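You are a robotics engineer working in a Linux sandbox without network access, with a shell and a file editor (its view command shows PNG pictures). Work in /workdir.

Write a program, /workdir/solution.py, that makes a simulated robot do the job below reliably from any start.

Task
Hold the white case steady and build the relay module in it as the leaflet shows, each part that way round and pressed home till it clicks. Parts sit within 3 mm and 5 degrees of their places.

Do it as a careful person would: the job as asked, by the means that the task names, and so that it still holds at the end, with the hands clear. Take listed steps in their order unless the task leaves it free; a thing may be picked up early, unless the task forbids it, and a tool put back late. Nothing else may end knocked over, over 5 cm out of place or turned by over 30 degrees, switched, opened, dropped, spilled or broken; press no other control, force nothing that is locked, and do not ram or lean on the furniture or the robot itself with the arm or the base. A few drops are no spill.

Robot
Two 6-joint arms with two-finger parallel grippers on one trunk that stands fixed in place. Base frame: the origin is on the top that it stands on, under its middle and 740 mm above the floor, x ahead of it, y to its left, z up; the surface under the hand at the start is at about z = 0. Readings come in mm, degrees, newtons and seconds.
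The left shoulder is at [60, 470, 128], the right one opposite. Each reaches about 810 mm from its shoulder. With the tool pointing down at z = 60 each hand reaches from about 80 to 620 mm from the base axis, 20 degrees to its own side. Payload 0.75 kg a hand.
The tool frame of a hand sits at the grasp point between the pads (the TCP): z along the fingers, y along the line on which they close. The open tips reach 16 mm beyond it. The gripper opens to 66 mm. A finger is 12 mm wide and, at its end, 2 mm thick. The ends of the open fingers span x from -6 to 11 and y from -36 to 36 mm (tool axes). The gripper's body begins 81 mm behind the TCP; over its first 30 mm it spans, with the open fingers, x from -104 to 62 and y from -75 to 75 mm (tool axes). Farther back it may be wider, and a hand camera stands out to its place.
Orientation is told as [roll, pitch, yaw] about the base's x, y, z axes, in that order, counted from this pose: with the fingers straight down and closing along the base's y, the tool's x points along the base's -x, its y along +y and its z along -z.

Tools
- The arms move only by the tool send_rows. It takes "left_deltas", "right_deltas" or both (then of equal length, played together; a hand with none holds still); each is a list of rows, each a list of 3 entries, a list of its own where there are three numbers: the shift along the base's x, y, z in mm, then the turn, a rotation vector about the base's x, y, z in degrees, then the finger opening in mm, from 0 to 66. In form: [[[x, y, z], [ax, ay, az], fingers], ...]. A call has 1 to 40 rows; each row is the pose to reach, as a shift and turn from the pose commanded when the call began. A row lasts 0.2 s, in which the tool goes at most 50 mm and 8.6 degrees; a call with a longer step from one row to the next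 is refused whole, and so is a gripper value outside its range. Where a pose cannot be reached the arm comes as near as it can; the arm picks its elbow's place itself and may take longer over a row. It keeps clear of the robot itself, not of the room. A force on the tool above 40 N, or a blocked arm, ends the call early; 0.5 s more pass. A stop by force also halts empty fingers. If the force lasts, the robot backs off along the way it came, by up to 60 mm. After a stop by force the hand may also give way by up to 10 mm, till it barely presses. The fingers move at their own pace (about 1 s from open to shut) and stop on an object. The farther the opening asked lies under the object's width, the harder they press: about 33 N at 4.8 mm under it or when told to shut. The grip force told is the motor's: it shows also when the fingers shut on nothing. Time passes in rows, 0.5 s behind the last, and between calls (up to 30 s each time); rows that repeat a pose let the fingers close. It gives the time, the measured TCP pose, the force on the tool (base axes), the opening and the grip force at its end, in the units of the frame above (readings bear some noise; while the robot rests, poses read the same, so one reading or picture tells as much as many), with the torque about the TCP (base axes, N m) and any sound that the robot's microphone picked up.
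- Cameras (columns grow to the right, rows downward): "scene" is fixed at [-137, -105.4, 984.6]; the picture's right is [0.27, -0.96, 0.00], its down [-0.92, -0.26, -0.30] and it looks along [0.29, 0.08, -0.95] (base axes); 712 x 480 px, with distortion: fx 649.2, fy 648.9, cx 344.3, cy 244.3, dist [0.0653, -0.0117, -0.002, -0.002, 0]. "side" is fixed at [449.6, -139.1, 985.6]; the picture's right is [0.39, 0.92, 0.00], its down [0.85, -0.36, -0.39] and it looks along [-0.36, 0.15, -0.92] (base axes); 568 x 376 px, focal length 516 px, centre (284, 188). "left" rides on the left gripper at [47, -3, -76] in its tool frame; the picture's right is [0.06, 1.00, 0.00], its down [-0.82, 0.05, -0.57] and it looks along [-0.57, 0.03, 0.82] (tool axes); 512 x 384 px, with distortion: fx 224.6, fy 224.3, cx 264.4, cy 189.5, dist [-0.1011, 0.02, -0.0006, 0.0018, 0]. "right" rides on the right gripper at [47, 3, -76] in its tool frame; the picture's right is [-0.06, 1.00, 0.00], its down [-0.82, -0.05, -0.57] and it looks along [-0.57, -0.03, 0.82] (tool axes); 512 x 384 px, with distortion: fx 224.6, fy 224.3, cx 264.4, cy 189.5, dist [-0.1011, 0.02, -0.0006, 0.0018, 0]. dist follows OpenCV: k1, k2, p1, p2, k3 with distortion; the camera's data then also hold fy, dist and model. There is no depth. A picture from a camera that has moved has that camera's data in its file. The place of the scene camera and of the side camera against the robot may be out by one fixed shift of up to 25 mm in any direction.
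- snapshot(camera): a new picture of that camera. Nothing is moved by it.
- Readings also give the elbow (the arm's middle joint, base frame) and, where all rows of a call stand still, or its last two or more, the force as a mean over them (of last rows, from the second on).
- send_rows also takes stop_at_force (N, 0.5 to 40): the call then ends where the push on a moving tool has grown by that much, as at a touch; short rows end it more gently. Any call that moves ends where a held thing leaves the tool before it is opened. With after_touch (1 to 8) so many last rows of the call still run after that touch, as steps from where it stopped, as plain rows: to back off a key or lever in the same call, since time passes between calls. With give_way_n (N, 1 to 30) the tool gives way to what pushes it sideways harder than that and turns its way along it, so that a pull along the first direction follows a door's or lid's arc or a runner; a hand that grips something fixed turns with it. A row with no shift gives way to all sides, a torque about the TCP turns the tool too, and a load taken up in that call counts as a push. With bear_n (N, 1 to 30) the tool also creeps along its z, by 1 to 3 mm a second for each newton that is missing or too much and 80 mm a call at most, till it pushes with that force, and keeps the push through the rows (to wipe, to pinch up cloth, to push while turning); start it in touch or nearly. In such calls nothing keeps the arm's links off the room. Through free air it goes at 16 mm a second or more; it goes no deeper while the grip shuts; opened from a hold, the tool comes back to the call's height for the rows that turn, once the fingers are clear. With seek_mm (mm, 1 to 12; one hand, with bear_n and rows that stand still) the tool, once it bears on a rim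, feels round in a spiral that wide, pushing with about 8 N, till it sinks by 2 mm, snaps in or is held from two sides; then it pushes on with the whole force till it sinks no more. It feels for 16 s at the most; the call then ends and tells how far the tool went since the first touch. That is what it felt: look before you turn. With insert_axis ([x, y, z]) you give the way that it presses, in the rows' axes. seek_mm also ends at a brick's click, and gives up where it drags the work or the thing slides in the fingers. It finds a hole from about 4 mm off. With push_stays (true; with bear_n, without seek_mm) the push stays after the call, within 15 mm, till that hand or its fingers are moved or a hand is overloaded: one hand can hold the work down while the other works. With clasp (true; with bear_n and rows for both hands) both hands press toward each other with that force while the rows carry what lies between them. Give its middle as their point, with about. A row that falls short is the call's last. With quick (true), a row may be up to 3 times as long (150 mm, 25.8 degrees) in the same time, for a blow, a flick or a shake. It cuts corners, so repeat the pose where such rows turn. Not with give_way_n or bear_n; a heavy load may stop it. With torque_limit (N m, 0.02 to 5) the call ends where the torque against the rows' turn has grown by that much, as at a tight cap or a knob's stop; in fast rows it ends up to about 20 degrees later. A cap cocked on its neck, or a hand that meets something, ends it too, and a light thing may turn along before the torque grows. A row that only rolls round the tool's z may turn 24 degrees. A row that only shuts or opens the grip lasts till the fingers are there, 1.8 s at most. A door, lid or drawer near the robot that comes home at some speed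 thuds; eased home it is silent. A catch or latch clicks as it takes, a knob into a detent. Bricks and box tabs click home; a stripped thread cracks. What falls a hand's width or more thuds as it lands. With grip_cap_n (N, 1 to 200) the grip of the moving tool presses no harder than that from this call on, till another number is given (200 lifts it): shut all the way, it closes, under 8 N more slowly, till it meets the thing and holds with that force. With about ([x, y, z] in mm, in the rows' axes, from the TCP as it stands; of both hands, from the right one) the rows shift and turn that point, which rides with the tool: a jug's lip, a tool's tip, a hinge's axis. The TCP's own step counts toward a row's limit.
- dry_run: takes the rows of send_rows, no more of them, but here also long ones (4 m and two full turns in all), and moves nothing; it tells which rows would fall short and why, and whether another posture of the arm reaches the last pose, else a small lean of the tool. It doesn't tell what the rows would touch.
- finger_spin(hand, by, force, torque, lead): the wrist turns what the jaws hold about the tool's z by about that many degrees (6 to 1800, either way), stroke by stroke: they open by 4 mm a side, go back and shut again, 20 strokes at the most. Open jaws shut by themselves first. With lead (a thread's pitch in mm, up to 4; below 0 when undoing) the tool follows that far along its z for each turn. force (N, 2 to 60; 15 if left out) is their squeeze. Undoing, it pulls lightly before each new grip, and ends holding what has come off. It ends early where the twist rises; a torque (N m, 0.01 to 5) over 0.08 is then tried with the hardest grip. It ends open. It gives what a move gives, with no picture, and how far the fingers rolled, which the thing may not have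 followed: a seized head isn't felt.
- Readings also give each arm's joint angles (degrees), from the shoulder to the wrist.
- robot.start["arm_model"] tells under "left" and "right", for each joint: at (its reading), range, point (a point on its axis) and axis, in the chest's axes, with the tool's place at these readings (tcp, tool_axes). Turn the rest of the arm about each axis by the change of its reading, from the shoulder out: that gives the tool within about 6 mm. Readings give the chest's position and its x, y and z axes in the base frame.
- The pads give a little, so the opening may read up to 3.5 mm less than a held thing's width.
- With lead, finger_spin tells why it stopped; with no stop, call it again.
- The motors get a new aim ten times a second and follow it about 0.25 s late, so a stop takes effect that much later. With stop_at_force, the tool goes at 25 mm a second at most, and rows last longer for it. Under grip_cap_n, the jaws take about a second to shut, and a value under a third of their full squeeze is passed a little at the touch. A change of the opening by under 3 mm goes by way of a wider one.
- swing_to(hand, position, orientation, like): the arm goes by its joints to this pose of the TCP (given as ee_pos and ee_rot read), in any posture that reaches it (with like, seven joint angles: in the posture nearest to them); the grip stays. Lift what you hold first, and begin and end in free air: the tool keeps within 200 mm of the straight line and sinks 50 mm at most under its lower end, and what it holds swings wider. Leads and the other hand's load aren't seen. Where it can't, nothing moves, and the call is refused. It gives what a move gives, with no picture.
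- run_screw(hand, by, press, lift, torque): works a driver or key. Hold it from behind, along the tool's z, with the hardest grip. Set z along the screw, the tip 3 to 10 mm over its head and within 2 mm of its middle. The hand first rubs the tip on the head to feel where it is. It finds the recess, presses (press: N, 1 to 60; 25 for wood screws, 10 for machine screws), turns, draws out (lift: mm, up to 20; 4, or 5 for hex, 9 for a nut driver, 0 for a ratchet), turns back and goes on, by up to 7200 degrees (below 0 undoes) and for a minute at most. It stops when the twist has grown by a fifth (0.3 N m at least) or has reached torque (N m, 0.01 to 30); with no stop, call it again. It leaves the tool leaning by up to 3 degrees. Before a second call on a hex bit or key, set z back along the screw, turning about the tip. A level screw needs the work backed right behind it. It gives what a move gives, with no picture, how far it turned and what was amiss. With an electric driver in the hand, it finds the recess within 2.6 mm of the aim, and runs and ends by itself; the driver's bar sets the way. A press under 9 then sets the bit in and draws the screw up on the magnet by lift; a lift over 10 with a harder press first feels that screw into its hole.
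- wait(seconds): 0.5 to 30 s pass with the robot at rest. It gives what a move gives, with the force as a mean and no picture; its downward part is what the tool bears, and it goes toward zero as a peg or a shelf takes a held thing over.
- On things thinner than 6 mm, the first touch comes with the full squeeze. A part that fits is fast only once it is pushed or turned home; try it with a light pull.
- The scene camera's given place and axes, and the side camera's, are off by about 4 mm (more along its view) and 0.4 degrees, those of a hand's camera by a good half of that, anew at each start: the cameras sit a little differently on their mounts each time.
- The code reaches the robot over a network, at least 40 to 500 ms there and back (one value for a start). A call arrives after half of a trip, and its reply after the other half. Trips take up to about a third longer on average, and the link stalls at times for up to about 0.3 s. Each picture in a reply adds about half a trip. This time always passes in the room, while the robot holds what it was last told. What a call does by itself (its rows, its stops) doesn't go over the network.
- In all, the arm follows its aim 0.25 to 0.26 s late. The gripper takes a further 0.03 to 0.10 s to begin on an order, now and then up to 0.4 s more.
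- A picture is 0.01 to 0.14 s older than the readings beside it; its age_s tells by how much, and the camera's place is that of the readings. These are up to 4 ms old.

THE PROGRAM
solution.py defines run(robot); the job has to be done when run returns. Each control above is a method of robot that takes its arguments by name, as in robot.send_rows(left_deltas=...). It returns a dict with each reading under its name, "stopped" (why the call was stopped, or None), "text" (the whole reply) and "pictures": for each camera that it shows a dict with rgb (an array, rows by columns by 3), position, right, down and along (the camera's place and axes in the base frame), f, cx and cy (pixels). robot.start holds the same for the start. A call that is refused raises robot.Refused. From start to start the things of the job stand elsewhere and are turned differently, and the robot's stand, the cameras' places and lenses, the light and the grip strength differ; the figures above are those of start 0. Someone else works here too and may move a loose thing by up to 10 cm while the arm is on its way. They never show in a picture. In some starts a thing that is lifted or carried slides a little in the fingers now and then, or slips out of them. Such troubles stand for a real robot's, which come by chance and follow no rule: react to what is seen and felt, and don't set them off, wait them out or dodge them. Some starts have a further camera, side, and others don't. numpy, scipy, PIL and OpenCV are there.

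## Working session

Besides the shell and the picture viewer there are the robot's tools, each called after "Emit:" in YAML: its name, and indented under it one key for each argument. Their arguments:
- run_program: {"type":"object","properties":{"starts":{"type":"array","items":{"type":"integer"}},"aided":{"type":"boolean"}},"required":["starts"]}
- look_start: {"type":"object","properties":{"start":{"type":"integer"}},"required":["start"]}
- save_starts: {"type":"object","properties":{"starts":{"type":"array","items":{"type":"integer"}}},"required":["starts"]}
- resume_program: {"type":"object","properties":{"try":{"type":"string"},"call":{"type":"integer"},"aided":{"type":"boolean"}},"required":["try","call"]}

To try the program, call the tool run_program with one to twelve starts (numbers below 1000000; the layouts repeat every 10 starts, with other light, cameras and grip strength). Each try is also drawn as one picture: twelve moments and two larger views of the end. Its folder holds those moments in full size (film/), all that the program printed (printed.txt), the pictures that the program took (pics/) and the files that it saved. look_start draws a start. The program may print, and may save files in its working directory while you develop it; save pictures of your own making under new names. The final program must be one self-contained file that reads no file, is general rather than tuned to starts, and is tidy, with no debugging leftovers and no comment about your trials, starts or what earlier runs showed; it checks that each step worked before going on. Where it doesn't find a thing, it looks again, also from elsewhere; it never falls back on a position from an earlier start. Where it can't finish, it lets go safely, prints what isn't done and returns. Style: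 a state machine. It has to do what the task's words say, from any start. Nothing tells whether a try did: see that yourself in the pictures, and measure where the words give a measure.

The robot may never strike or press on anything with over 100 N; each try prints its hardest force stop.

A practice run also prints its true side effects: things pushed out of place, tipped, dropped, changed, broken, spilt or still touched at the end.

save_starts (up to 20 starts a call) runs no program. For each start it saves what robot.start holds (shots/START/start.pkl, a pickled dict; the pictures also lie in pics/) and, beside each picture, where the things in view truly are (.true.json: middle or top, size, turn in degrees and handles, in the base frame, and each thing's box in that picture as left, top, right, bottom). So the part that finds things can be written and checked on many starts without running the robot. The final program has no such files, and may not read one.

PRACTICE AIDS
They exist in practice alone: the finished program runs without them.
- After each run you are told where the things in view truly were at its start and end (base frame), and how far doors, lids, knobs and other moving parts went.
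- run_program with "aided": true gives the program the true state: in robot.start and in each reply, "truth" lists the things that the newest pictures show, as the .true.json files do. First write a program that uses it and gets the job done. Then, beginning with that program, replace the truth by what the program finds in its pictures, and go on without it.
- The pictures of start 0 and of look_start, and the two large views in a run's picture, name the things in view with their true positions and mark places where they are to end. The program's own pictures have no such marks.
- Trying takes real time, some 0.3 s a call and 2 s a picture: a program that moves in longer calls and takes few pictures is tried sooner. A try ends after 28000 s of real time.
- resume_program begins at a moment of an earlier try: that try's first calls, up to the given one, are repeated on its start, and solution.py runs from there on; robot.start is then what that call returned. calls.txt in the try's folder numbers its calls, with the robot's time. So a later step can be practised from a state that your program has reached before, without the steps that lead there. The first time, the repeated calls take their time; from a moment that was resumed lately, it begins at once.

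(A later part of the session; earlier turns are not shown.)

```bash
cd /workdir; cat src/g_world.py src/h_job.py
```

```text
# ----------------------------------------------------------------------------
# The chart: things stand upright on the table and stay put, so their sightings
# tell both where they are and how far the joints and the fixed cameras are off.
# ----------------------------------------------------------------------------

JOINT_DOUBT = [1.5, 1.0, 1.0, 1.5, 2.2, 2.5]
CAMERA_DOUBT = [4, 4, 4, 0.4, 0.4, 0.4]
SOURCES = ('left', 'right', 'scene', 'side')
DOUBTS = np.r_[JOINT_DOUBT, JOINT_DOUBT, CAMERA_DOUBT, CAMERA_DOUBT, 14, 14, 14]


class Sighting:
    """The pose of a thing in one view."""

    def __init__(self, view, in_camera):
        self.eye, self.in_camera = view.eye, in_camera
        self.rates = np.stack([step_between(self.pose(), self.eye.pose(0.1 * nudge) @ in_camera) / 0.1
                               for nudge in np.eye(len(self.eye.unknowns))], axis=1)

    def pose(self):
        return self.eye.pose() @ self.in_camera


class Eye:
    """Where a camera was when it took a picture, by the chart as it stands."""

    def __init__(self, chart, source, given, arm=None):
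        self.chart, self.source, self.given, self.arm = chart, source, given, arm
        self.reading = arm.reading if arm else None
        first = 6 * SOURCES.index(source)
        self.unknowns = list(range(first, first + 6)) + ([] if arm else [24, 25, 26])

    def pose(self, nudge=0.0):
        errors = self.chart.errors[self.unknowns] + nudge
        if self.arm:
            return tcp_at(self.source, self.reading + errors) @ self.arm.mount
        return shift(*errors[6:]) @ self.given @ from_twist(errors[:6])


@dataclass
class Site:
    """One stay of a thing on the table."""
    pose: np.ndarray
    size: float
    sightings: list


class Chart:
    def __init__(self, arms):
        self.arms, self.errors, self.sites = arms, np.zeros(len(DOUBTS)), []

    def confirm(self, thing, sighting):
        """Takes in a sighting that agrees with a thing's site, instead of older ones from much the same posture."""
        eye, site, cost = sighting.eye, thing.site, self.improve()
        errors, poses, older = self.errors.copy(), [other.pose.copy() for other in self.sites], site.sightings
        site.sightings = [sighting] + older
        self.improve()
        agrees = self.improve() < cost + 30
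        if agrees:
            site.sightings = [sighting] + [old for old in older if old.eye.source != eye.source
                                           or (eye.arm and np.abs(old.eye.reading - eye.reading).max() > 15)]
        else:
            self.errors, site.sightings = errors, older
            for other, pose in zip(self.sites, poses):
                other.pose[:] = pose
        self.improve()
        return agrees

    def add(self, thing, sighting):
        """Takes in any sighting; where it does not agree, the thing gets a new site."""
        if thing.site is None or not self.confirm(thing, sighting):
            pose = sighting.pose()
            thing.put(None, upright(*pose[:2, 3], thing.rest_height(), yaw_of(pose)))
            thing.site = Site(thing.place, norm(thing.shape.high - thing.shape.low), [sighting])
            self.sites.append(thing.site)
            self.improve()

    def equations(self, site, sighting):
        """A sighting's misfit, and its change with the errors and with the site, all in units of doubt."""
        eye, seen = sighting.eye, sighting.pose()
        ray = seen[:3, 3] - eye.pose()[:3, 3]
        smallness = norm(ray) / site.size
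        along = np.outer(unit(ray), unit(ray))
        weight = np.diag([0, 0, 0, 1 / (0.8 + smallness), 1 / (0.8 + smallness), 1 / (0.8 + 0.2 * smallness)])
        weight[:3, :3] = (np.eye(3) - along) / 2.5 + along / (2.5 + 0.005 * smallness * norm(ray))
        return weight @ step_between(site.pose, seen), weight @ sighting.rates, -weight[:, [0, 1, 5]]

    def improve(self):
        """One step of least squares; gives the misfit that is left."""
        count = len(DOUBTS) + 3 * len(self.sites)
        rows, sides = [np.eye(len(DOUBTS), count) / DOUBTS[:, None]], [-self.errors / DOUBTS]
        for k, site in enumerate(self.sites):
            for sighting in site.sightings:
                misfit, by_errors, by_site = self.equations(site, sighting)
                rows.append(np.zeros((6, count)))
                rows[-1][:, sighting.eye.unknowns] = by_errors
                rows[-1][:, len(DOUBTS) + 3 * k:len(DOUBTS) + 3 * k + 3] = by_site
                sides.append(-misfit)
        rows, sides = np.concatenate(rows), np.concatenate(sides)
        change = np.linalg.lstsq(rows, sides, rcond=None)[0]
        self.errors += change[:len(DOUBTS)]
        for site, (x, y, yaw) in zip(self.sites, change[len(DOUBTS):].reshape(-1, 3)):
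            site.pose[:] = stepped(site.pose, np.array([x, y, 0, 0, 0, yaw]))
        for k, hand in enumerate(HANDS):
            self.arms[hand].offsets = self.errors[6 * k:6 * k + 6].copy()
        return norm(rows @ change - sides) ** 2
# ----------------------------------------------------------------------------
# The bench: what is where, how the arms get about, and how things are found.
# ----------------------------------------------------------------------------

OTHER = {'left': 'right', 'right': 'left'}
REST_POSES = {'left': pointing((230, 290, 230), -45), 'right': pointing((230, -290, 230), 45)}
LOOKOUT_HEIGHT = 150.0
SCAN = [(x, y) for x in (190, 60, -60, 300) for y in (0, -150, 170, -300, 310)]
TABLE = (150, 0), (260, 420)
WIDE = ([4, 4, 6, 2.5, 2.5, 2], 22)
NEAR = ([3, 3, 3, 1.5, 1.5, 1.5], 14)
STEADY = ([1.5, 1.5, 1.5, 0.2, 0.2, 0.5], 9)
CLOSE = ([1.2, 1.2, 1.2, 0.7, 0.7, 0.7], 7)
ALL_YAWS = np.arange(0, 360, 12.0)
GOOD_FIT, GOOD_FIND = 0.5, 0.42


class Missing(Trouble):
    """A thing is not where it should be."""

    def __init__(self, thing):
        super().__init__(f'the {thing.name} is not where it was')
        self.thing = thing


def above(pose, height):
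    return shift(z=height) @ pose


class Bench:
    def __init__(self, robot):
        self.link = Link(robot)
        self.arms = self.link.arms
        self.chart = Chart(self.arms)
        self.things = {kind: Thing(kind, kind) for kind in ('case', 'board', 'hood', 'tray', 'leaflet', 'rails')}
        self.case, self.tray = self.things['case'], self.things['tray']
        for name, (x, y) in TRAY_PLACES.items():
            self.things[name] = Thing(name, name.split()[0], shift(x, y, 5), self.tray)
        self.plugs = [Thing(f'plug {k + 1}', 'plug') for k in range(4)]
        self.things.update({plug.name: plug for plug in self.plugs})
        self.holder = None

    def known(self):
        return [thing for thing in self.things.values() if thing.root().place is not None]

    def load(self, arm):
        return next((thing for thing in self.things.values() if thing.host is arm), None)

    def group(self, thing):
        """The shapes of a thing and of all that sits in it, with their places in its frame."""
        return [(thing.shape, np.eye(4))] + [(part.shape, part.place) for part in self.things.values() if part.host is thing]

    # -- getting about ---------------------------------------------------------

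    def tool_balls(self, arm, opening=None):
        load = self.load(arm)
        balls = hand_balls(max(arm.gap, opening or 0))
        return np.r_[balls, load.balls()] if load else balls

    def boxes(self, without=()):
        return [box for thing in self.known() if thing not in without and not isinstance(thing.host, Arm)
                for box in thing.boxes()]

    def room(self, arm, opening=None):
        other = self.arms[OTHER[arm.hand]]
        return Room(arm.hand, self.tool_balls(arm, opening), self.boxes(),
                    arm_balls(other.hand, other.joints, self.tool_balls(other)))

    def go(self, arm, pose, opening=None):
        """Takes the hand to a pose in free air."""
        goal = reachable(arm.hand, pose)
        path = None if goal is None else self.room(arm, opening).route(arm.joints, goal)
        if path is None:
            raise Trouble(f'no free way for the {arm.hand} arm')
        arm.follow(path, opening)

    def lookout(self, arm, point, height=LOOKOUT_HEIGHT):
        """A roomy pose, near the arm's posture, from which its camera sees a point on the table."""
        room, best = self.room(arm, OPEN), (-np.inf, None)
        for yaw, pitch in itertools.product(range(-180, 180, 20), (10, -10, -25)):
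            pose = pointing((*point, 10), yaw, pitch) @ shift(15, 0, -height)
            joints = reachable(arm.hand, pose)
            if joints is not None and joints[4] > 20:
                gap = room.clearance(joints)[0]
                score = min(gap, 50) - 0.1 * abs(joints[5]) - 0.03 * norm(joints - arm.joints) + 0.3 * pitch
                best = max(best, (score if gap > 20 else -np.inf, pose), key=lambda pair: pair[0])
        return best[1]

    # -- looking ---------------------------------------------------------------

    def snapshot(self, camera):
        return View(self.link.call('snapshot', camera=camera)['pictures'][camera])

    def overviews(self):
        """A new view from each fixed camera."""
        views = {camera: self.snapshot(camera) for camera in self.link.fixed_cameras}
        for camera, view in views.items():
            view.eye = Eye(self.chart, camera, view.given)
        return list(views.values())

    def look(self, arm):
        view = self.snapshot(arm.hand)
        arm.stands_at(view.given @ inverse(arm.given_mount))
        view.eye = Eye(self.chart, arm.hand, view.given, arm)
        view.fingers = [(shape, inverse(arm.mount)) for shape in finger_shapes(arm.gap)]
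        return view

    def calibrate(self, arm):
        """Finds how the hand's camera sits against the open fingers."""
        view = self.snapshot(arm.hand)
        arm.given_mount = inverse(arm.read_pose) @ view.given
        tips, roots = finger_shapes(arm.gap)
        guess = inverse(arm.given_mount)
        found = fit(view, [(tips, np.eye(4))], guess, [2, 2, 3, 0.25, 0.25, 0.25], [(roots, guess)],
                    pivot=arm.given_mount, reach=14)
        arm.mount = inverse(found.pose) if found.support > 0.7 else arm.given_mount
        return found.support > 0.7

    def measure(self, view, thing, level, guess=None):
        """Fits a thing near where it is expected."""
        camera, arm, (doubt, reach) = inverse(view.pose), view.eye.arm, level
        others = [(other.shape, camera @ other.pose(arm)) for other in self.known()
                  if thing not in (other, other.host) and other.shape and other.kind != 'leaflet']
        guess = camera @ (thing.pose(arm) if guess is None else guess)
        found = fit(view, self.group(thing), guess, doubt, others, up=camera[:3, 2], reach=reach)
        if reach > 10:
            found = fit(view, self.group(thing), found.pose, CLOSE[0], others, up=camera[:3, 2], reach=CLOSE[1])
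        found.seen = view.pose @ found.pose
        return found

    def colours(self, view):
        if view.colours is None:
            loads = [(load.shape, inverse(view.pose) @ load.pose()) for load in map(self.load, self.arms.values()) if load]
            balls = [arm_balls(arm.hand, arm.joints, hand_balls(arm.gap))
                     for arm in self.arms.values() if arm is not view.eye.arm]
            view.colours = Colours(view, loads, np.concatenate([POST_BALLS, *balls]))
        return view.colours

    def rate(self, view, thing, guess):
        """Fits a thing near a guess, and tells how well edges and colours bear that out."""
        found = self.measure(view, thing, WIDE, guess)
        pattern = pattern_of(self.group(thing), inverse(found.pose)[:3, 3], -thing.rest_height(), 400)
        found.quality = min(found.support, 1.2) * self.colours(view).scores(pattern, found.pose)[0]
        return found

    def is_taken(self, thing, pose):
        """Whether another thing is known to lie there."""
        centre = np.r_[apply(pose, thing.shape.middle), 0.0]
        boxes = [box for other in self.known() if other.root() is not thing and other.kind != 'rails'
                 and not isinstance(other.host, Arm) for box in other.boxes()]
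        return box_gaps(centre[None], boxes)[0] < 6

    def search(self, view, thing, middle, reach, yaws=ALL_YAWS, count=3):
        """The likeliest places of a thing that lies on the table, the best first."""
        guesses = candidates(self.colours(view), self.group(thing), shift(z=thing.rest_height()), middle, reach, yaws, count)
        guesses = [(score, pose) for score, pose in guesses if not self.is_taken(thing, pose)]
        found = [self.rate(view, thing, pose) for score, pose in guesses if score > max(0.5, guesses[0][0] - 0.15)]
        return sorted(found, key=lambda one: -one.quality)

    def note(self, view, thing, found, charted=True):
        """Takes a fit for true."""
        arm = view.eye.arm
        if isinstance(thing.host, Arm):
            thing.place = arm.mount @ found.pose
        elif thing.host:
            thing.place = inverse(thing.host.pose(arm)) @ view.pose @ found.pose
        else:
            sighting = Sighting(view, found.pose)
            if charted:
                self.chart.add(thing, sighting)
            if arm:
                thing.seen[arm] = sighting

    def track(self, view, thing, level):
        """Follows a thing that should be very near where it was last seen."""
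        found = self.measure(view, thing, level)
        if found.support < GOOD_FIT and level is not WIDE:
            found = self.measure(view, thing, WIDE)
        if found.support < GOOD_FIT:
            raise Missing(thing)
        self.note(view, thing, found, charted=False)

    def spot(self, view, thing):
        """Finds a thing again that should lie about where it was."""
        found = [self.rate(view, thing, thing.pose())]
        if found[0].quality < 0.62:
            found += self.search(view, thing, thing.pose()[:2, 3], 40, yaw_of(thing.pose()) + np.arange(-24, 25, 8), 2)
        best = max(found, key=lambda one: one.quality)
        if best.quality < GOOD_FIND:
            raise Missing(thing)
        self.note(view, thing, best)

    def look_round(self, thing, point):
        """Looks for a thing round a point with the nearer free hand."""
        for hand in sorted(HANDS, key=lambda hand: norm(shoulder(hand)[:2] - point)):
            arm = self.arms[hand]
            pose = None if arm is self.holder or self.load(arm) else self.lookout(arm, point)
            if pose is not None:
                self.go(arm, pose, OPEN)
                view = self.look(arm)
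                found = self.search(view, thing, point, 160, count=6 if thing.kind == 'plug' else 3)
                if found and found[0].quality > GOOD_FIND:
                    self.note(view, thing, found[0])
                    return True
                return False
        return False

    def find(self, thing, views):
        """Finds a thing by a hand's camera: where the fixed cameras suggest, else all over the table."""
        hints = [(found, view) for view in views
                 for found in self.search(view, thing, *TABLE, count=10 if thing.kind == 'plug' else 4)]
        hints = sorted((hint for hint in hints if hint[0].quality > 0.25), key=lambda hint: -hint[0].quality)
        tried = []
        for point in [found.seen[:2, 3] for found, _ in hints] + [np.array(point, float) for point in SCAN]:
            if all(norm(point - other) > 50 for other in tried):
                tried.append(point)
                if self.look_round(thing, point):
                    break
        else:
            raise Trouble(f'the {thing.name} is nowhere to be seen')
        for view in views:
            for found in [found for found, source in hints if source is view]:
                error = step_between(thing.pose(), view.pose @ found.pose)
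                if found.quality > GOOD_FIND and norm(error[:2]) < 60 and norm(error[3:]) < 15:
                    self.chart.confirm(thing, Sighting(view, found.pose))
                    break

    def find_leaflet(self, views):
        leaflet = self.things['leaflet']
        found = [(found, view) for view in views
                 for found in self.search(view, leaflet, (450, 0), (170, 220), np.arange(-132, -47, 6.0))]
        best, view = max(found, key=lambda pair: pair[0].quality, default=(None, None))
        if best and best.quality > GOOD_FIND:
            self.note(view, leaflet, best)
        return leaflet.place is not None
```

```bash
cd /workdir; cat src/i_work.py dev/exp_head.py dev/e3.py dev/e4.py dev/mkexp.sh dev/models.py dev/dims.py dev/c_models.py dev/dims.json
```

```text
# ----------------------------------------------------------------------------
# The handwork: choosing grasps, holding the case, and putting a part in.
# ----------------------------------------------------------------------------

STANDOFF = 50.0
ROOMY = 20.0


def viewpoint(grasp):
    """Where the hand first looks at what it is going to grasp."""
    return above(grasp @ shift(z=-45), 18)


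class Worker(Bench):
    def ease(self, hand, grip, poses, without, balls):
        """How freely a hand fits at some poses: the least gap, that at the finger tips counting eightfold."""
        postures = [reachable(hand, pose) for pose in poses]
        if any(joints is None for joints in postures):
            return -np.inf
        boxes = self.boxes(without)
        room = Room(hand, np.r_[HAND_BALLS, both_fingers(ROOT_BALLS, grip.opening)], boxes, balls)
        tips = placed(np.array(poses), np.r_[both_fingers(TIP_BALLS, grip.width), both_fingers(TIP_BALLS, grip.opening)])
        tip_gap = min(box_gaps(tips, room.boxes).min(), ball_gaps(tips, room.balls).min() - 4)
        wrist = np.abs(np.array(postures)[:, 4]).min()
        return min(room.clearance(postures).min(), 8 * tip_gap, 1.5 * wrist, ROOMY)

    def grasps(self, grip):
        """Every grasp, with a small cost for being less handy."""
        return [(grasp_pose(grip, yaw, pitch), 0.4 * rank) for yaw in grip.yaws for rank, pitch in enumerate(grip.pitches)]

    def best_grasp(self, step, part, holder_balls):
        grip, home = GRIPS[step.kind], self.case.pose() @ step.home
        before = self.case.pose() @ shift(*-step.axis * (step.depth + 14)) @ step.home
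        scored = []
        for grasp, cost in self.grasps(grip):
            poses = [part.pose() @ grasp, above(part.pose() @ grasp, STANDOFF), viewpoint(part.pose() @ grasp),
                     home @ grasp, before @ grasp, above(before @ grasp, 40)]
            scored.append((self.ease(step.hand, grip, poses, [part], holder_balls) - cost, grasp))
        return max(scored, key=lambda pair: pair[0])

    def holds(self, hand):
        """Ways to hold the case by its ear: score, grasp and the room that the arm takes."""
        grip, found = GRIPS[hand + ' ear'], []
        for grasp, cost in self.grasps(grip):
            pose = self.case.pose() @ grasp
            poses = [pose, above(pose, STANDOFF), viewpoint(pose)]
            score = self.ease(hand, grip, poses, [self.case], np.zeros((0, 4))) - cost / 2
            if score > 0:
                found.append((score, grasp, arm_balls(hand, reachable(hand, pose), hand_balls(grip.width))))
        return sorted(found, key=lambda hold: -hold[0])

    def plan(self, step, part):
        """The grasp for a part, and the hold for the case; None where the present hold will do."""
        hand = OTHER[step.hand]
        best = (-np.inf, None, None)
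        if self.holder is self.arms[hand]:
            score, grasp = self.best_grasp(step, part, arm_balls(hand, self.holder.joints, hand_balls(24)))
            best = (score + 6, grasp, None)
        for hold_score, hold, balls in self.holds(hand):
            if hold_score > best[0] + 1:
                score, grasp = self.best_grasp(step, part, balls)
                best = max(best, (min(score, hold_score), grasp, hold), key=lambda plan: plan[0])
        return best

    def reach_for(self, arm, thing, grip, grasp):
        """Brings the open fingers round a thing, by sight."""
        root, planned = thing.root(), thing.pose()
        self.go(arm, viewpoint(planned @ grasp), OPEN)
        self.spot(self.look(arm), root)
        if norm(step_between(planned, thing.pose())) > 15:
            raise Trouble(f'the {root.name} has moved')
        height = thing.shape.high[2] - grip.tips_z + 7 if thing is not self.case else 16
        arm.slide(above(thing.pose(arm) @ grasp, height), grip.opening)
        view = self.look(arm)
        self.track(view, root, NEAR)
        if thing is not root:
            self.track(view, thing, STEADY)
        arm.settle(above(thing.pose(arm) @ grasp, height), 1.5, tries=2)
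        arm.slide(above(thing.pose(arm) @ grasp, 1.0), speed=8)
        arm.settle(thing.pose(arm) @ grasp, 0.8, tries=3)

    def close_on(self, arm, thing, grip):
        arm.grip(0)
        if abs(arm.gap - grip.width + 1) > 3.5:
            raise Trouble(f'the fingers did not close on the {thing.name}')

    def hold_case(self, arm, hold):
        grip = GRIPS[arm.hand + ' ear']
        self.reach_for(arm, self.case, grip, hold)
        self.close_on(arm, self.case, grip)
        self.holder = arm

    def let_go(self, arm, grip):
        arm.grip(grip.opening)
        arm.slide(above(arm.pose, STANDOFF))

    def free_case(self):
        if self.holder:
            arm, self.holder = self.holder, None
            self.let_go(arm, GRIPS[arm.hand + ' ear'])

    def pick(self, arm, part, grasp):
        grip = GRIPS[part.kind]
        self.reach_for(arm, part, grip, grasp)
        self.close_on(arm, part, grip)
        pose = inverse(arm.pose) @ part.pose(arm)
        part.put(arm, shift(y=-apply(pose, [*grip.middle, grip.tips_z])[1]) @ pose)
        arm.slide(above(arm.pose, 12), speed=5)
        arm.slide(above(arm.pose, STANDOFF - 12))
        self.track(self.look(arm), part, NEAR)

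    def aligned(self, arm, step, part, gap):
        """The tool's pose with the part so far before its home."""
        return self.case.pose(arm) @ shift(*-step.axis * gap) @ step.home @ inverse(part.place)

    def offset(self, arm, step, part):
        """Where the held part is from its home: along the way in, across it, and turned."""
        error = step_between(step.home, inverse(self.case.pose(arm)) @ part.pose())
        along = error[:3] @ step.axis
        return -along, error[:3] - along * step.axis, error[3:]

    def rehearse(self, arm, step, grasp):
        """Sights the case with the empty hand, from where it will hold the part."""
        before = shift(*-step.axis * (step.depth + 3)) @ step.home @ grasp
        self.go(arm, above(self.case.pose() @ before, 45), OPEN)
        self.spot(self.look(arm), self.case)
        arm.slide(above(self.case.pose(arm) @ before, 12))
        self.track(self.look(arm), self.case, NEAR)

    def line_up(self, arm, step, part):
        self.go(arm, above(self.aligned(arm, step, part, step.depth + 14), 40))
        if step.kind not in REHEARSED:
            self.spot(self.look(arm), self.case)
        axis = self.case.pose(arm)[:3, :3] @ step.axis
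        arm.slide(self.aligned(arm, step, part, step.depth + 8))
        for _ in range(6):
            view = self.look(arm)
            self.track(view, part, CLOSE)
            self.track(view, self.case, STEADY)
            gap, across, turned = self.offset(arm, step, part)
            print('  offset', round(gap, 1), across, turned)
            if gap < step.depth + 4.5 and norm(across) < 0.7 and norm(turned) < 1.0:
                return
            arm.settle(self.aligned(arm, step, part, step.depth + 3), 0.5, axis, tries=3)


REHEARSED = ('board', 'hood', 'plug')
import pickle,time,json,glob,traceback,io
np.set_printoptions(precision=1,suppress=True,linewidth=200)
Job=globals().get('Job',Worker)
class Rec:
    def __init__(s,r):s.r=r;s.start=r.start;s.log=[];s.Refused=r.Refused;s.notes=[];s.base=0;s.t0=time.time()
    def __getattr__(s,n):
        def f(**k):
            r=getattr(s.r,n)(**k);s.log.append((n,k,r))
            if s.said() not in([],['taken']):print('  !',len(s.log),s.said())
            return r
        return f
    def said(s):return [x[:260] for x in s.log[-1][2]['text'].split('\n') if not x.startswith(('left_','right_','t:','chest','left j','right j','stops so','hardest'))]
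    def save(s):pickle.dump((s.start,s.log),open('log.pkl','wb'));pickle.dump(s.notes,open('notes.pkl','wb'))
def truth_pose(t):return upright(t['centre'][0],t['centre'][1],t['foot_top_z'][0],t['yaw'])
REC=None
class Pk(pickle.Pickler):
    def persistent_id(s,o):
        if o is REC:return ('robot',)
        if isinstance(o,Shape):return ('shape',next(k for k,v in SHAPES.items() if v is o))
        if isinstance(o,Step):return ('step',STEPS_INDEX[o.name])
        if isinstance(o,type) and globals().get(o.__name__) is o and o.__module__==Shape.__module__:return ('class',o.__name__)
STEPS_INDEX={s.name:k for k,s in enumerate(STEPS)}
class Unpk(pickle.Unpickler):
    def persistent_load(s,p):return REC if p[0]=='robot' else SHAPES[p[1]] if p[0]=='shape' else STEPS[p[1]] if p[0]=='step' else globals()[p[1]]
def checkpoint(job,tag):
    n=len(REC.log)+REC.base;r,job.link.reply=job.link.reply,None
    Pk(open(f'ck_{n}.pkl','wb'),4).dump(job);job.link.reply=r;print('CK',n,f'({len(REC.log)})',tag,f'{time.time()-REC.t0:.0f}s')
def restore(run,n):
    job=Unpk(open(glob.glob(f'/workdir/runs/{run}*/ck_{n}.pkl')[0],'rb')).load();REC.base=n;job.link.reply=REC.start;job.__class__=Job;return job
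_measure=Bench.measure
def measure(job,view,thing,level,guess=None):
    g=thing.pose(view.eye.arm) if guess is None else guess
    f=_measure(job,view,thing,level,guess);e=f.edges
    if VERBOSE>(guess is not None):print('   see',len(REC.log),thing.name,f'sup {f.support:.2f} n {f.count}',to_twist(inverse(g@shift(*thing.shape.middle))@f.seen@shift(*thing.shape.middle)).round(1),f'tilt {tilt_of(f.seen):.1f} z {f.seen[2,3]:.1f}')
    call=max([i for i,x in enumerate(REC.log) if x[0]=='snapshot' and x[1]['camera']==view.eye.source],default=-1)
    if e is not None:REC.notes.append(dict(call=call,name=thing.name,kind=thing.kind,pose=f.pose,cam=view.given,mount=view.eye.arm and view.eye.arm.mount,given_mount=view.eye.arm and view.eye.arm.given_mount,support=f.support,a=view.project(apply(f.pose,e.points-e.halves*.5)).astype('f4'),b=view.project(apply(f.pose,e.points+e.halves*.5)).astype('f4'),w=e.weight.astype('f2')))
    return f
Bench.measure=measure
_rate=Bench.rate
def rate(job,view,thing,guess):
    f=_rate(job,view,thing,guess)
    if VERBOSE:print(f'   rate {len(REC.log)} {view.eye.source} {thing.name} q {f.quality:.2f} sup {f.support:.2f} at',f.seen[:3,3].round(0),f'{yaw_of(f.seen):.0f} tilt {tilt_of(f.seen):.1f}')
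    return f
Bench.rate=rate
VERBOSE=1
def from_truth(job,T):
    n=0
    for t in T:
        k=t['name'].split()[-1]
        if k in('case','board','hood','leaflet'):job.things[k].place=truth_pose(t)
        if k=='display':job.tray.place=truth_pose(t)@shift(-67,30,-5)
        if k=='plug':job.plugs[n].place=truth_pose(t);n+=1
    job.things['rails'].place=job.things['board'].place@shift(z=-12)
def report(job):
    print(' chart',job.chart.errors[:12],job.chart.errors[24:],[(t.name,*[round(float(x)) for x in(*t.place[:2,3],yaw_of(t.place))]) for t in job.known() if t.host is None and t.kind!='rails'])
def run(robot):
    global REC
    REC=r=Rec(robot)
    try:main(r)
    except Exception:traceback.print_exc(limit=-4,file=sys.stdout)
    finally:r.save()
def press_log(job,arm,step,part,n=16,inc=2.,off=np.eye(4),limit=28):
    hand=arm;axis=job.case.pose(hand)[:3,:3]@step.axis;c0=job.link.clicks;f0=arm.force.copy()
    gap=job.offset(arm,step,part)[0];out=[]
    for k in range(n+int(step.depth/2)):
        gap-=inc
        arm.aim_at(arm.aim_for(job.case.pose(hand)@off@inverse(job.case.pose(hand))@job.aligned(arm,step,part,gap),0.5),free=False,rest=2)
        g,ac,tu=job.offset(arm,step,part)
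        out.append(f'{g:.1f}({norm(ac):.1f}){-(arm.force-f0)@axis:.0f}N'+'*'*(job.link.clicks>c0))
        if job.link.clicks>c0 or REC.log[-1][2]['stopped'] or -(arm.force-f0)@axis>limit:break
    print('  push',' '.join(out))
    v=job.look(arm);job.track(v,job.case,STEADY);job.track(v,part,NEAR);print('after',*job.offset(arm,step,part))
    return job.link.clicks>c0
def get_ready(job,step,part):
    score,grasp,hold=job.plan(step,part);print('plan',step.name,score,desc(grasp),desc(hold))
    arm,other=job.arms[step.hand],job.arms[OTHER[step.hand]]
    if hold is not None:
        job.free_case();job.go(arm,REST_POSES[arm.hand]);job.hold_case(other,hold);checkpoint(job,'held')
    if step.kind in('board','hood','plug'):job.rehearse(arm,step,grasp);checkpoint(job,'rehearsed')
    job.pick(arm,part,grasp);checkpoint(job,'picked')
    job.line_up(arm,step,part);checkpoint(job,'lined')
    return arm
def finish(job,arm,step,part):
    arm.aim_at(arm.aim_for(arm.pose),free=False)
    part.put(job.case,step.home);job.let_go(arm,GRIPS[part.kind]);job.done.append(step.name)
    v=job.look(arm);job.track(v,job.case,NEAR);f=job.measure(v,part,CLOSE);report(job);checkpoint(job,'done '+step.name)
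def begin(r):
    job=Job(r);job.done=[]
    for a in job.arms.values():
        job.go(a,REST_POSES[a.hand]);print(job.calibrate(a),to_twist(inverse(a.given_mount)@a.mount))
    V=job.overviews();job.find_leaflet(V)
    for k in('tray','case','board','hood'):job.find(job.things[k],V);report(job)
    job.things['rails'].place=job.things['board'].place@shift(z=-12)
    checkpoint(job,'surveyed');return job
def part_for(job,step):
    if step.name in job.things:return job.things[step.name]
    if any(p.place is None for p in job.plugs):
        job.go(job.arms['right'],REST_POSES['right']);V=job.overviews()
        for p in job.plugs:job.find(p,V)
        report(job);checkpoint(job,'plugs')
    return max([t for t in job.things.values() if t.kind=='plug' and t.host is None],key=lambda t:job.plan(step,t)[0])
def steps(job,n=99):
    for step in [s for s in STEPS if s.name not in job.done][:n]:
        part=part_for(job,step);arm=get_ready(job,step,part)
        if not press_log(job,arm,step,part):return
        finish(job,arm,step,part)
def main(r):steps(begin(r))
def desc(G):
    return f"y{yaw_of(G@FINGERS_DOWN):.0f}p{np.degrees(np.arcsin(G[:3,2]@(turn(z=yaw_of(G@FINGERS_DOWN))[:3,0])))*-1:.0f}" if G is not None else '-'
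def main(r):
    job=Job(r);restore(job,'016',61);step=STEPS[0];part=job.things['board'];arm=job.arms['left']
    press_log(job,arm,step,part);finish(job,arm,step,part);steps(job)
cd /workdir; (echo "import sys"; cat src/a_geom.py src/b_solid.py dev/dims.py; echo "D.update($(cat dev/dims.json))"; cat dev/models.py dev/c_models.py src/[d-z]_*.py dev/exp_head.py "$@") > ${OUT:-solution.py}
def pocket_block(x0,x1,hy,z0,z1,zf,pockets,colour,floor=None):
    out=[];x=x0
    for cx,w,l in pockets:
        out+=[box(x,cx-w,-hy,hy,z0,z1,colour),box(cx-w,cx+w,l,hy,z0,z1,colour),box(cx-w,cx+w,-hy,-l,z0,z1,colour),box(cx-w,cx+w,-l,l,0.1,zf,floor or colour)];x=cx+w
    return out+[box(x,x1,-hy,hy,z0,z1,colour)]
def pieces(name,D):
    class d:pass
    d.__dict__;d=type('d',(),D)
    if name=='board':
        X,Y,c,t=d.pcb_x,d.pcb_y,d.cham,d.pcb_t
        P=[prism([(-X,-Y),(X,-Y),(X,Y),(-X+c,Y),(-X,Y-c)],0,t,'pcb')]
        P+=pocket_block(d.sl0,d.sl1,d.sl_y,t,d.s_z,d.p_z,[(d.rp0+k*d.rpp,d.rp_w,d.rp_l) for k in range(4)],'socket')
        P+=pocket_block(d.sr0,d.sr1,d.sr_y,t,d.s_z,d.p_z,[(d.c_x,d.c_w,d.c_l),(d.r_x,d.r_w,d.r_l),(d.f_x,d.f_w,d.f_l)],'socket')
        P+=[box(d.hs_x-d.hs_c,d.hs_x+d.hs_c,-d.hs_y,d.hs_y,t,d.hs_z,'fins')]
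        for y in np.linspace(-d.hs_y+d.fin/2,d.hs_y-d.fin/2,8):P+=[box(d.hs_x-d.hs_w,d.hs_x+d.hs_w,y-d.fin/2,y+d.fin/2,t,d.hs_z,'fins')]
        for x in (d.h_x0,d.h_x1):
            for s in (-1,1):
                P+=[box(x-d.h_w,x+d.h_w,s*d.h_y0,s*d.hp_y,t,d.h_z,'header'),
                    box(x-d.h_w,x+d.h_w,s*d.hp_y,s*d.h_y1,d.hp_z1,d.h_z,'header'),box(x-d.h_w,x+d.h_w,s*d.hp_y,s*d.h_y1,t,d.hp_z0,'header'),
                    box(x-d.h_w,x-d.hp_w,s*d.hp_y,s*d.h_y1,d.hp_z0,d.hp_z1,'header'),box(x+d.h_w,x+d.hp_w,s*d.hp_y,s*d.h_y1,d.hp_z0,d.hp_z1,'header')]
        return P
    if name=='case':
        X,Y,x,y=d.case_x,d.case_y,d.in_x,d.in_y
        P=[box(-x,x,-y,y,0,d.floor,'white'),box(-d.rib_x,d.rib_x,-d.rib_y,d.rib_y,d.floor,d.rib_z,'white')]
        for s in(-1,1):
            P+=[box(-X,X,s*y,s*Y,0,14,'white'),box(s*x,s*X,-y,y,0,14,'white'),box(s*X,s*d.ear_x,-d.ear_y,d.ear_y,0,14,'white'),dot(s*d.hole_x,0,d.hole_r,14,'hole'),box(-d.led_x,d.led_x,s*d.led_y0,s*d.led_y1,d.floor,d.rib_z,'white')]
        return P+[prism([(-x,y),(-x,y-d.key),(-x+d.key,y)],d.floor,14,'key')]
    if name=='hood':
        X,Y,Z=d.hood_x,d.hood_y,d.hood_z
        P=pocket_block(-X,X,Y,0,Z,d.wz,[((d.w0+d.w1)/2,(d.w1-d.w0)/2,d.wy)],'hood')
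        return P+[patch(d.b0,d.b1,-Y+.1,Y-.1,Z,'band')]+[patch(d.v0,d.v1,d.vy+k*d.vp-d.vw,d.vy+k*d.vp+d.vw,Z,'ink') for k in range(6)]
    if name[:3]=='tip':return pieces('fingers',{**D,'gap':float(name[3:])})[::2]
    if name=='roots':return pieces('fingers',D)[1::2]
    if name=='fingers':
        P=[]
        for s in(-1,1):
            g=d.gap/2+d.f_y0
            R=lambda r:[(x,s*(g+y),z) for x,y,z in r]
            P+=[loft(R([(d.fa_x,0,d.fa_z),(d.fb_x,0,d.fb_z),(d.fb_x,d.f_t,d.fb_z),(d.fa_x,d.f_t,d.fa_z)]),R([(d.fd_x,d.fd_y,-52),(d.fc_x,d.fc_y,-52),(-15,d.fe_y,-52),(d.fe_x,d.fe_y,-52)]),'finger')]
            P+=[loft(*[R([(x,y,z) for x,z in[(-25,-50),(18,-40),(27,-48),(29,-60),(20,-80),(-25,-80)]]) for y in(6,45)],'finger')]
        return P
    if name=='leaflet':return [loft([(-210,-96,0),(210,-96,0),(210,45,265),(-210,45,265)],[(-210,-94,0),(210,-94,0),(210,47,265),(-210,47,265)],'white')]
    if name=='tray':return [box(-d.tray_x,d.tray_x,-d.tray_y,d.tray_y,0,d.tray_z,'tray')]
    def part(k,c):
        g=lambda n:D[k+'_'+n]
        return [box(-g('w'),g('w'),-g('l'),g('l'),g('f'),g('h'),c),box(-g('fw'),g('fw'),-g('fl'),g('fl'),0,g('f'),c)]
    if name in('orange','blue'):return part('rel',name)
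    if name=='fuse':return part('fus','yellow')
    if name=='converter':return part('con','silver')+[patch(-d.con_lw,d.con_lw,-d.con_ll,d.con_ll,d.con_h,'label')]
    if name=='radio':return part('rad','red')+[patch(-d.rad_lw,d.rad_lw,d.rad_l0,d.rad_l1,d.rad_h,'label'),dot(0,d.rad_d,d.rad_r,d.rad_h+.5,'gold')]
    if name=='display':
        return [box(-d.dis_x,d.dis_x,-d.dis_y,d.dis_y,d.dis_f,d.dis_h,'black'),box(-d.dis_fx,d.dis_fx,-d.dis_fy,d.dis_fy,0,d.dis_f,'black'),patch(-d.sc_x,d.sc_x,d.sc_y0,d.sc_y1,d.dis_h,'screen')]+[dot(k*d.bt_x,d.bt_y,d.bt_r,d.dis_h+.5,'label') for k in(-1,0,1)]
    if name=='plug':
        return [box(-d.pl_w,d.pl_w,d.pl_b,d.pl_m,0,d.pl_h,'plug'),box(-d.pl_nw,d.pl_nw,d.pl_m,d.pl_n,d.pl_z0,d.pl_z1,'plug')]+[dot(k*d.pl_sp,d.pl_sy,d.pl_sr,d.pl_h,'screw') for k in(-1.5,-.5,.5,1.5)]+[box(k*d.pl_sp-d.pl_hw,k*d.pl_sp+d.pl_hw,d.pl_b-.05,d.pl_b,d.pl_h0,d.pl_h1,'hole') for k in(-1.5,-.5,.5,1.5)]
def layout(name,D):
    d=type('d',(),D)
    if name=='kit':
        return [('tray',shift())]+[(c,shift(d.t_r0+k*d.t_rp,d.t_ry,d.t_z)) for k,c in enumerate(('orange','blue','blue','orange'))]+[(n,shift(x,d.t_my,d.t_z)) for n,x in(('radio',d.t_rad),('converter',d.t_con),('fuse',d.t_fus),('display',d.t_dis))]
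    return [(name,shift())]
D=dict(
 pcb_t=1.6,pcb_x=76.5,pcb_y=42.5,cham=11.,
 s_z=9.6,sl0=-72.5,sl1=-2.,sl_y=16.,rp0=-62.7,rpp=17.1,rp_w=4.85,rp_l=11.3,
 sr0=18.,sr1=71.5,sr_y=17.5,c_x=28.,c_w=5.9,c_l=13.3,r_x=47.3,r_w=2.6,r_l=14.,f_x=64.2,f_w=3.6,f_l=8.,p_z=3.,
 hs_x=7.5,hs_w=7.,hs_y=20.,hs_z=32.,hs_c=2.,fin=1.6,
 h_x0=-36.,h_x1=36.,h_w=13.5,h_y0=29.,h_y1=42.5,h_z=15.,hp_w=10.,hp_z0=4.,hp_z1=12.,hp_y=34.,
 case_x=80.,case_y=46.,in_x=77.,in_y=43.,ear_x=102.,ear_y=12.,floor=2.,rib_z=6.,rib_x=71.,rib_y=3.,led_y0=37.,led_y1=43.,led_x=77.,key=10.,hole_x=91.,hole_r=3.,
 hood_x=76.5,hood_y=28.,hood_z=48.,b0=-72.,b1=-55.5,v0=-45.,v1=-8.6,vy=0.,vp=4.,vw=.8,w0=20.8,w1=53.5,wy=10.,wz=42.,
 tray_x=100.,tray_y=52.,tray_z=12.,
 rel_w=6.35,rel_l=14.5,rel_h=32.,rel_f=7.,rel_fw=4.5,rel_fl=11.,
 con_w=8.,con_l=16.,con_h=29.,con_f=7.,con_fw=5.5,con_fl=13.,con_lw=5.5,con_ll=13.,
 rad_w=6.5,rad_l=16.,rad_h=33.,rad_f=7.,rad_fw=2.2,rad_fl=13.5,rad_lw=5.,rad_l0=-15.,rad_l1=4.,rad_d=10.,rad_r=3.,
 fus_w=6.,fus_l=11.,fus_h=28.,fus_f=7.,fus_fw=3.2,fus_fl=7.6,
 dis_x=26.,dis_y=19.,dis_h=19.,dis_f=7.,dis_fx=16.,dis_fy=9.5,sc_x=21.,sc_y0=-3.,sc_y1=15.,bt_x=14.,bt_y=-11.,bt_r=3.5,
 pl_w=11.,pl_h=13.,pl_b=-13.,pl_m=5.,pl_n=13.,pl_nw=9.5,pl_z0=2.5,pl_z1=10.5,pl_sy=-7.,pl_sp=5.,pl_sr=1.7,pl_hw=1.6,pl_h0=3.5,pl_h1=8.,
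 gap=66.,f_y0=0.,fa_x=7.5,fa_z=16.,fb_x=-4.,fb_z=14.,f_t=2.,fc_x=-22.,fc_y=4.,fd_x=21.,fd_y=4.,fe_x=21.,fe_y=38.,
 t_r0=-72.,t_rp=48.,t_ry=30.,t_my=-30.,t_rad=-75.,t_con=-31.,t_fus=7.,t_dis=67.,t_z=5.,
)
SHAPES={k:Shape(pieces(k,D),5 if k in('board','case','hood','tray') else 3.5) for k in 'case board hood tray orange blue converter radio fuse display plug leaflet'.split()}
def finger_shapes(gap):
    P=pieces('fingers',{**D,'gap':gap});return Shape(P[::2]),Shape(P[1::2])
{"pcb_t": 1.6, "pcb_x": 76.5, "pcb_y": 42.5, "cham": 12.024, "s_z": 10.181, "sl0": -72.233, "sl1": -1.658, "sl_y": 15.961, "rp0": -63, "rpp": 17, "rp_w": 4.744, "rp_l": 11.006, "sr0": 16.375, "sr1": 71.049, "sr_y": 17.999, "c_x": 27, "c_w": 5.539, "c_l": 12.963, "r_x": 46, "r_w": 2.627, "r_l": 14.1, "f_x": 63, "f_w": 3.397, "f_l": 8.082, "p_z": 1.7, "hs_x": 5.615, "hs_w": 6.954, "hs_y": 19.959, "hs_z": 31.67, "hs_c": 2.053, "fin": 1.182, "h_x0": -36, "h_x1": 36, "h_w": 12.9, "h_y0": 28.594, "h_y1": 42.537, "h_z": 20.47, "hp_w": 10.191, "hp_z0": 11.374, "hp_z1": 17.962, "hp_y": 34.0, "case_x": 80.0, "case_y": 46.0, "in_x": 77.532, "in_y": 42.495, "ear_x": 102.0, "ear_y": 11.955, "floor": 2.518, "rib_z": 7.375, "rib_x": 70.173, "rib_y": 2.835, "led_y0": 37.225, "led_y1": 42.5, "led_x": 77.444, "key": 10.878, "hole_x": 91.045, "hole_r": 2.901, "hood_x": 76.5, "hood_y": 28.0, "hood_z": 48.0, "b0": -72.156, "b1": -55.908, "v0": -45.794, "v1": -9.484, "vy": 0.065, "vp": 4.027, "vw": 0.947, "w0": 19.8, "w1": 52.532, "wy": 9.658, "wz": 40.069, "tray_x": 100, "tray_y": 55, "tray_z": 12, "rel_w": 6.25, "rel_l": 14.4, "rel_h": 31.5, "rel_f": 7.0, "rel_fw": 4.5, "rel_fl": 11.0, "con_w": 7.9, "con_l": 15.9, "con_h": 28.5, "con_f": 7.0, "con_fw": 5.5, "con_fl": 13.0, "con_lw": 6, "con_ll": 14, "rad_w": 5.924, "rad_l":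 15.755, "rad_h": 31.5, "rad_f": 7.0, "rad_fw": 2.2, "rad_fl": 13.5, "rad_lw": 5.632, "rad_l0": -14.852, "rad_l1": 4.79, "rad_d": 10.311, "rad_r": 2.955, "fus_w": 5.971, "fus_l": 10.946, "fus_h": 27.5, "fus_f": 7.0, "fus_fw": 3.2, "fus_fl": 7.6, "dis_x": 25.58, "dis_y": 18.987, "dis_h": 19.051, "dis_f": 7.0, "dis_fx": 16.0, "dis_fy": 9.5, "sc_x": 20.987, "sc_y0": -3.172, "sc_y1": 15.005, "bt_x": 13.967, "bt_y": -11.03, "bt_r": 3.504, "pl_w": 11.0, "pl_h": 12.76, "pl_b": -12.935, "pl_m": 4.796, "pl_n": 12.875, "pl_nw": 9.625, "pl_z0": 2.973, "pl_z1": 9.838, "pl_sy": -6.308, "pl_sp": 5.136, "pl_sr": 1.869, "pl_hw": 1.6, "pl_h0": 3.5, "pl_h1": 8.0, "gap": 66.0, "f_y0": 0, "fa_x": 8.424, "fa_z": 15.754, "fb_x": -1.795, "fb_z": 16.212, "f_t": 0.9, "fc_x": -25.44, "fc_y": 6.316, "fd_x": 21.0, "fd_y": 4.0, "fe_x": 21.557, "fe_y": 31.592, "t_r0": -71.2, "t_rp": 48, "t_ry": 30, "t_my": -30, "t_rad": -75, "t_con": -31, "t_fus": 7, "t_dis": 67, "t_z": 5.0}
```

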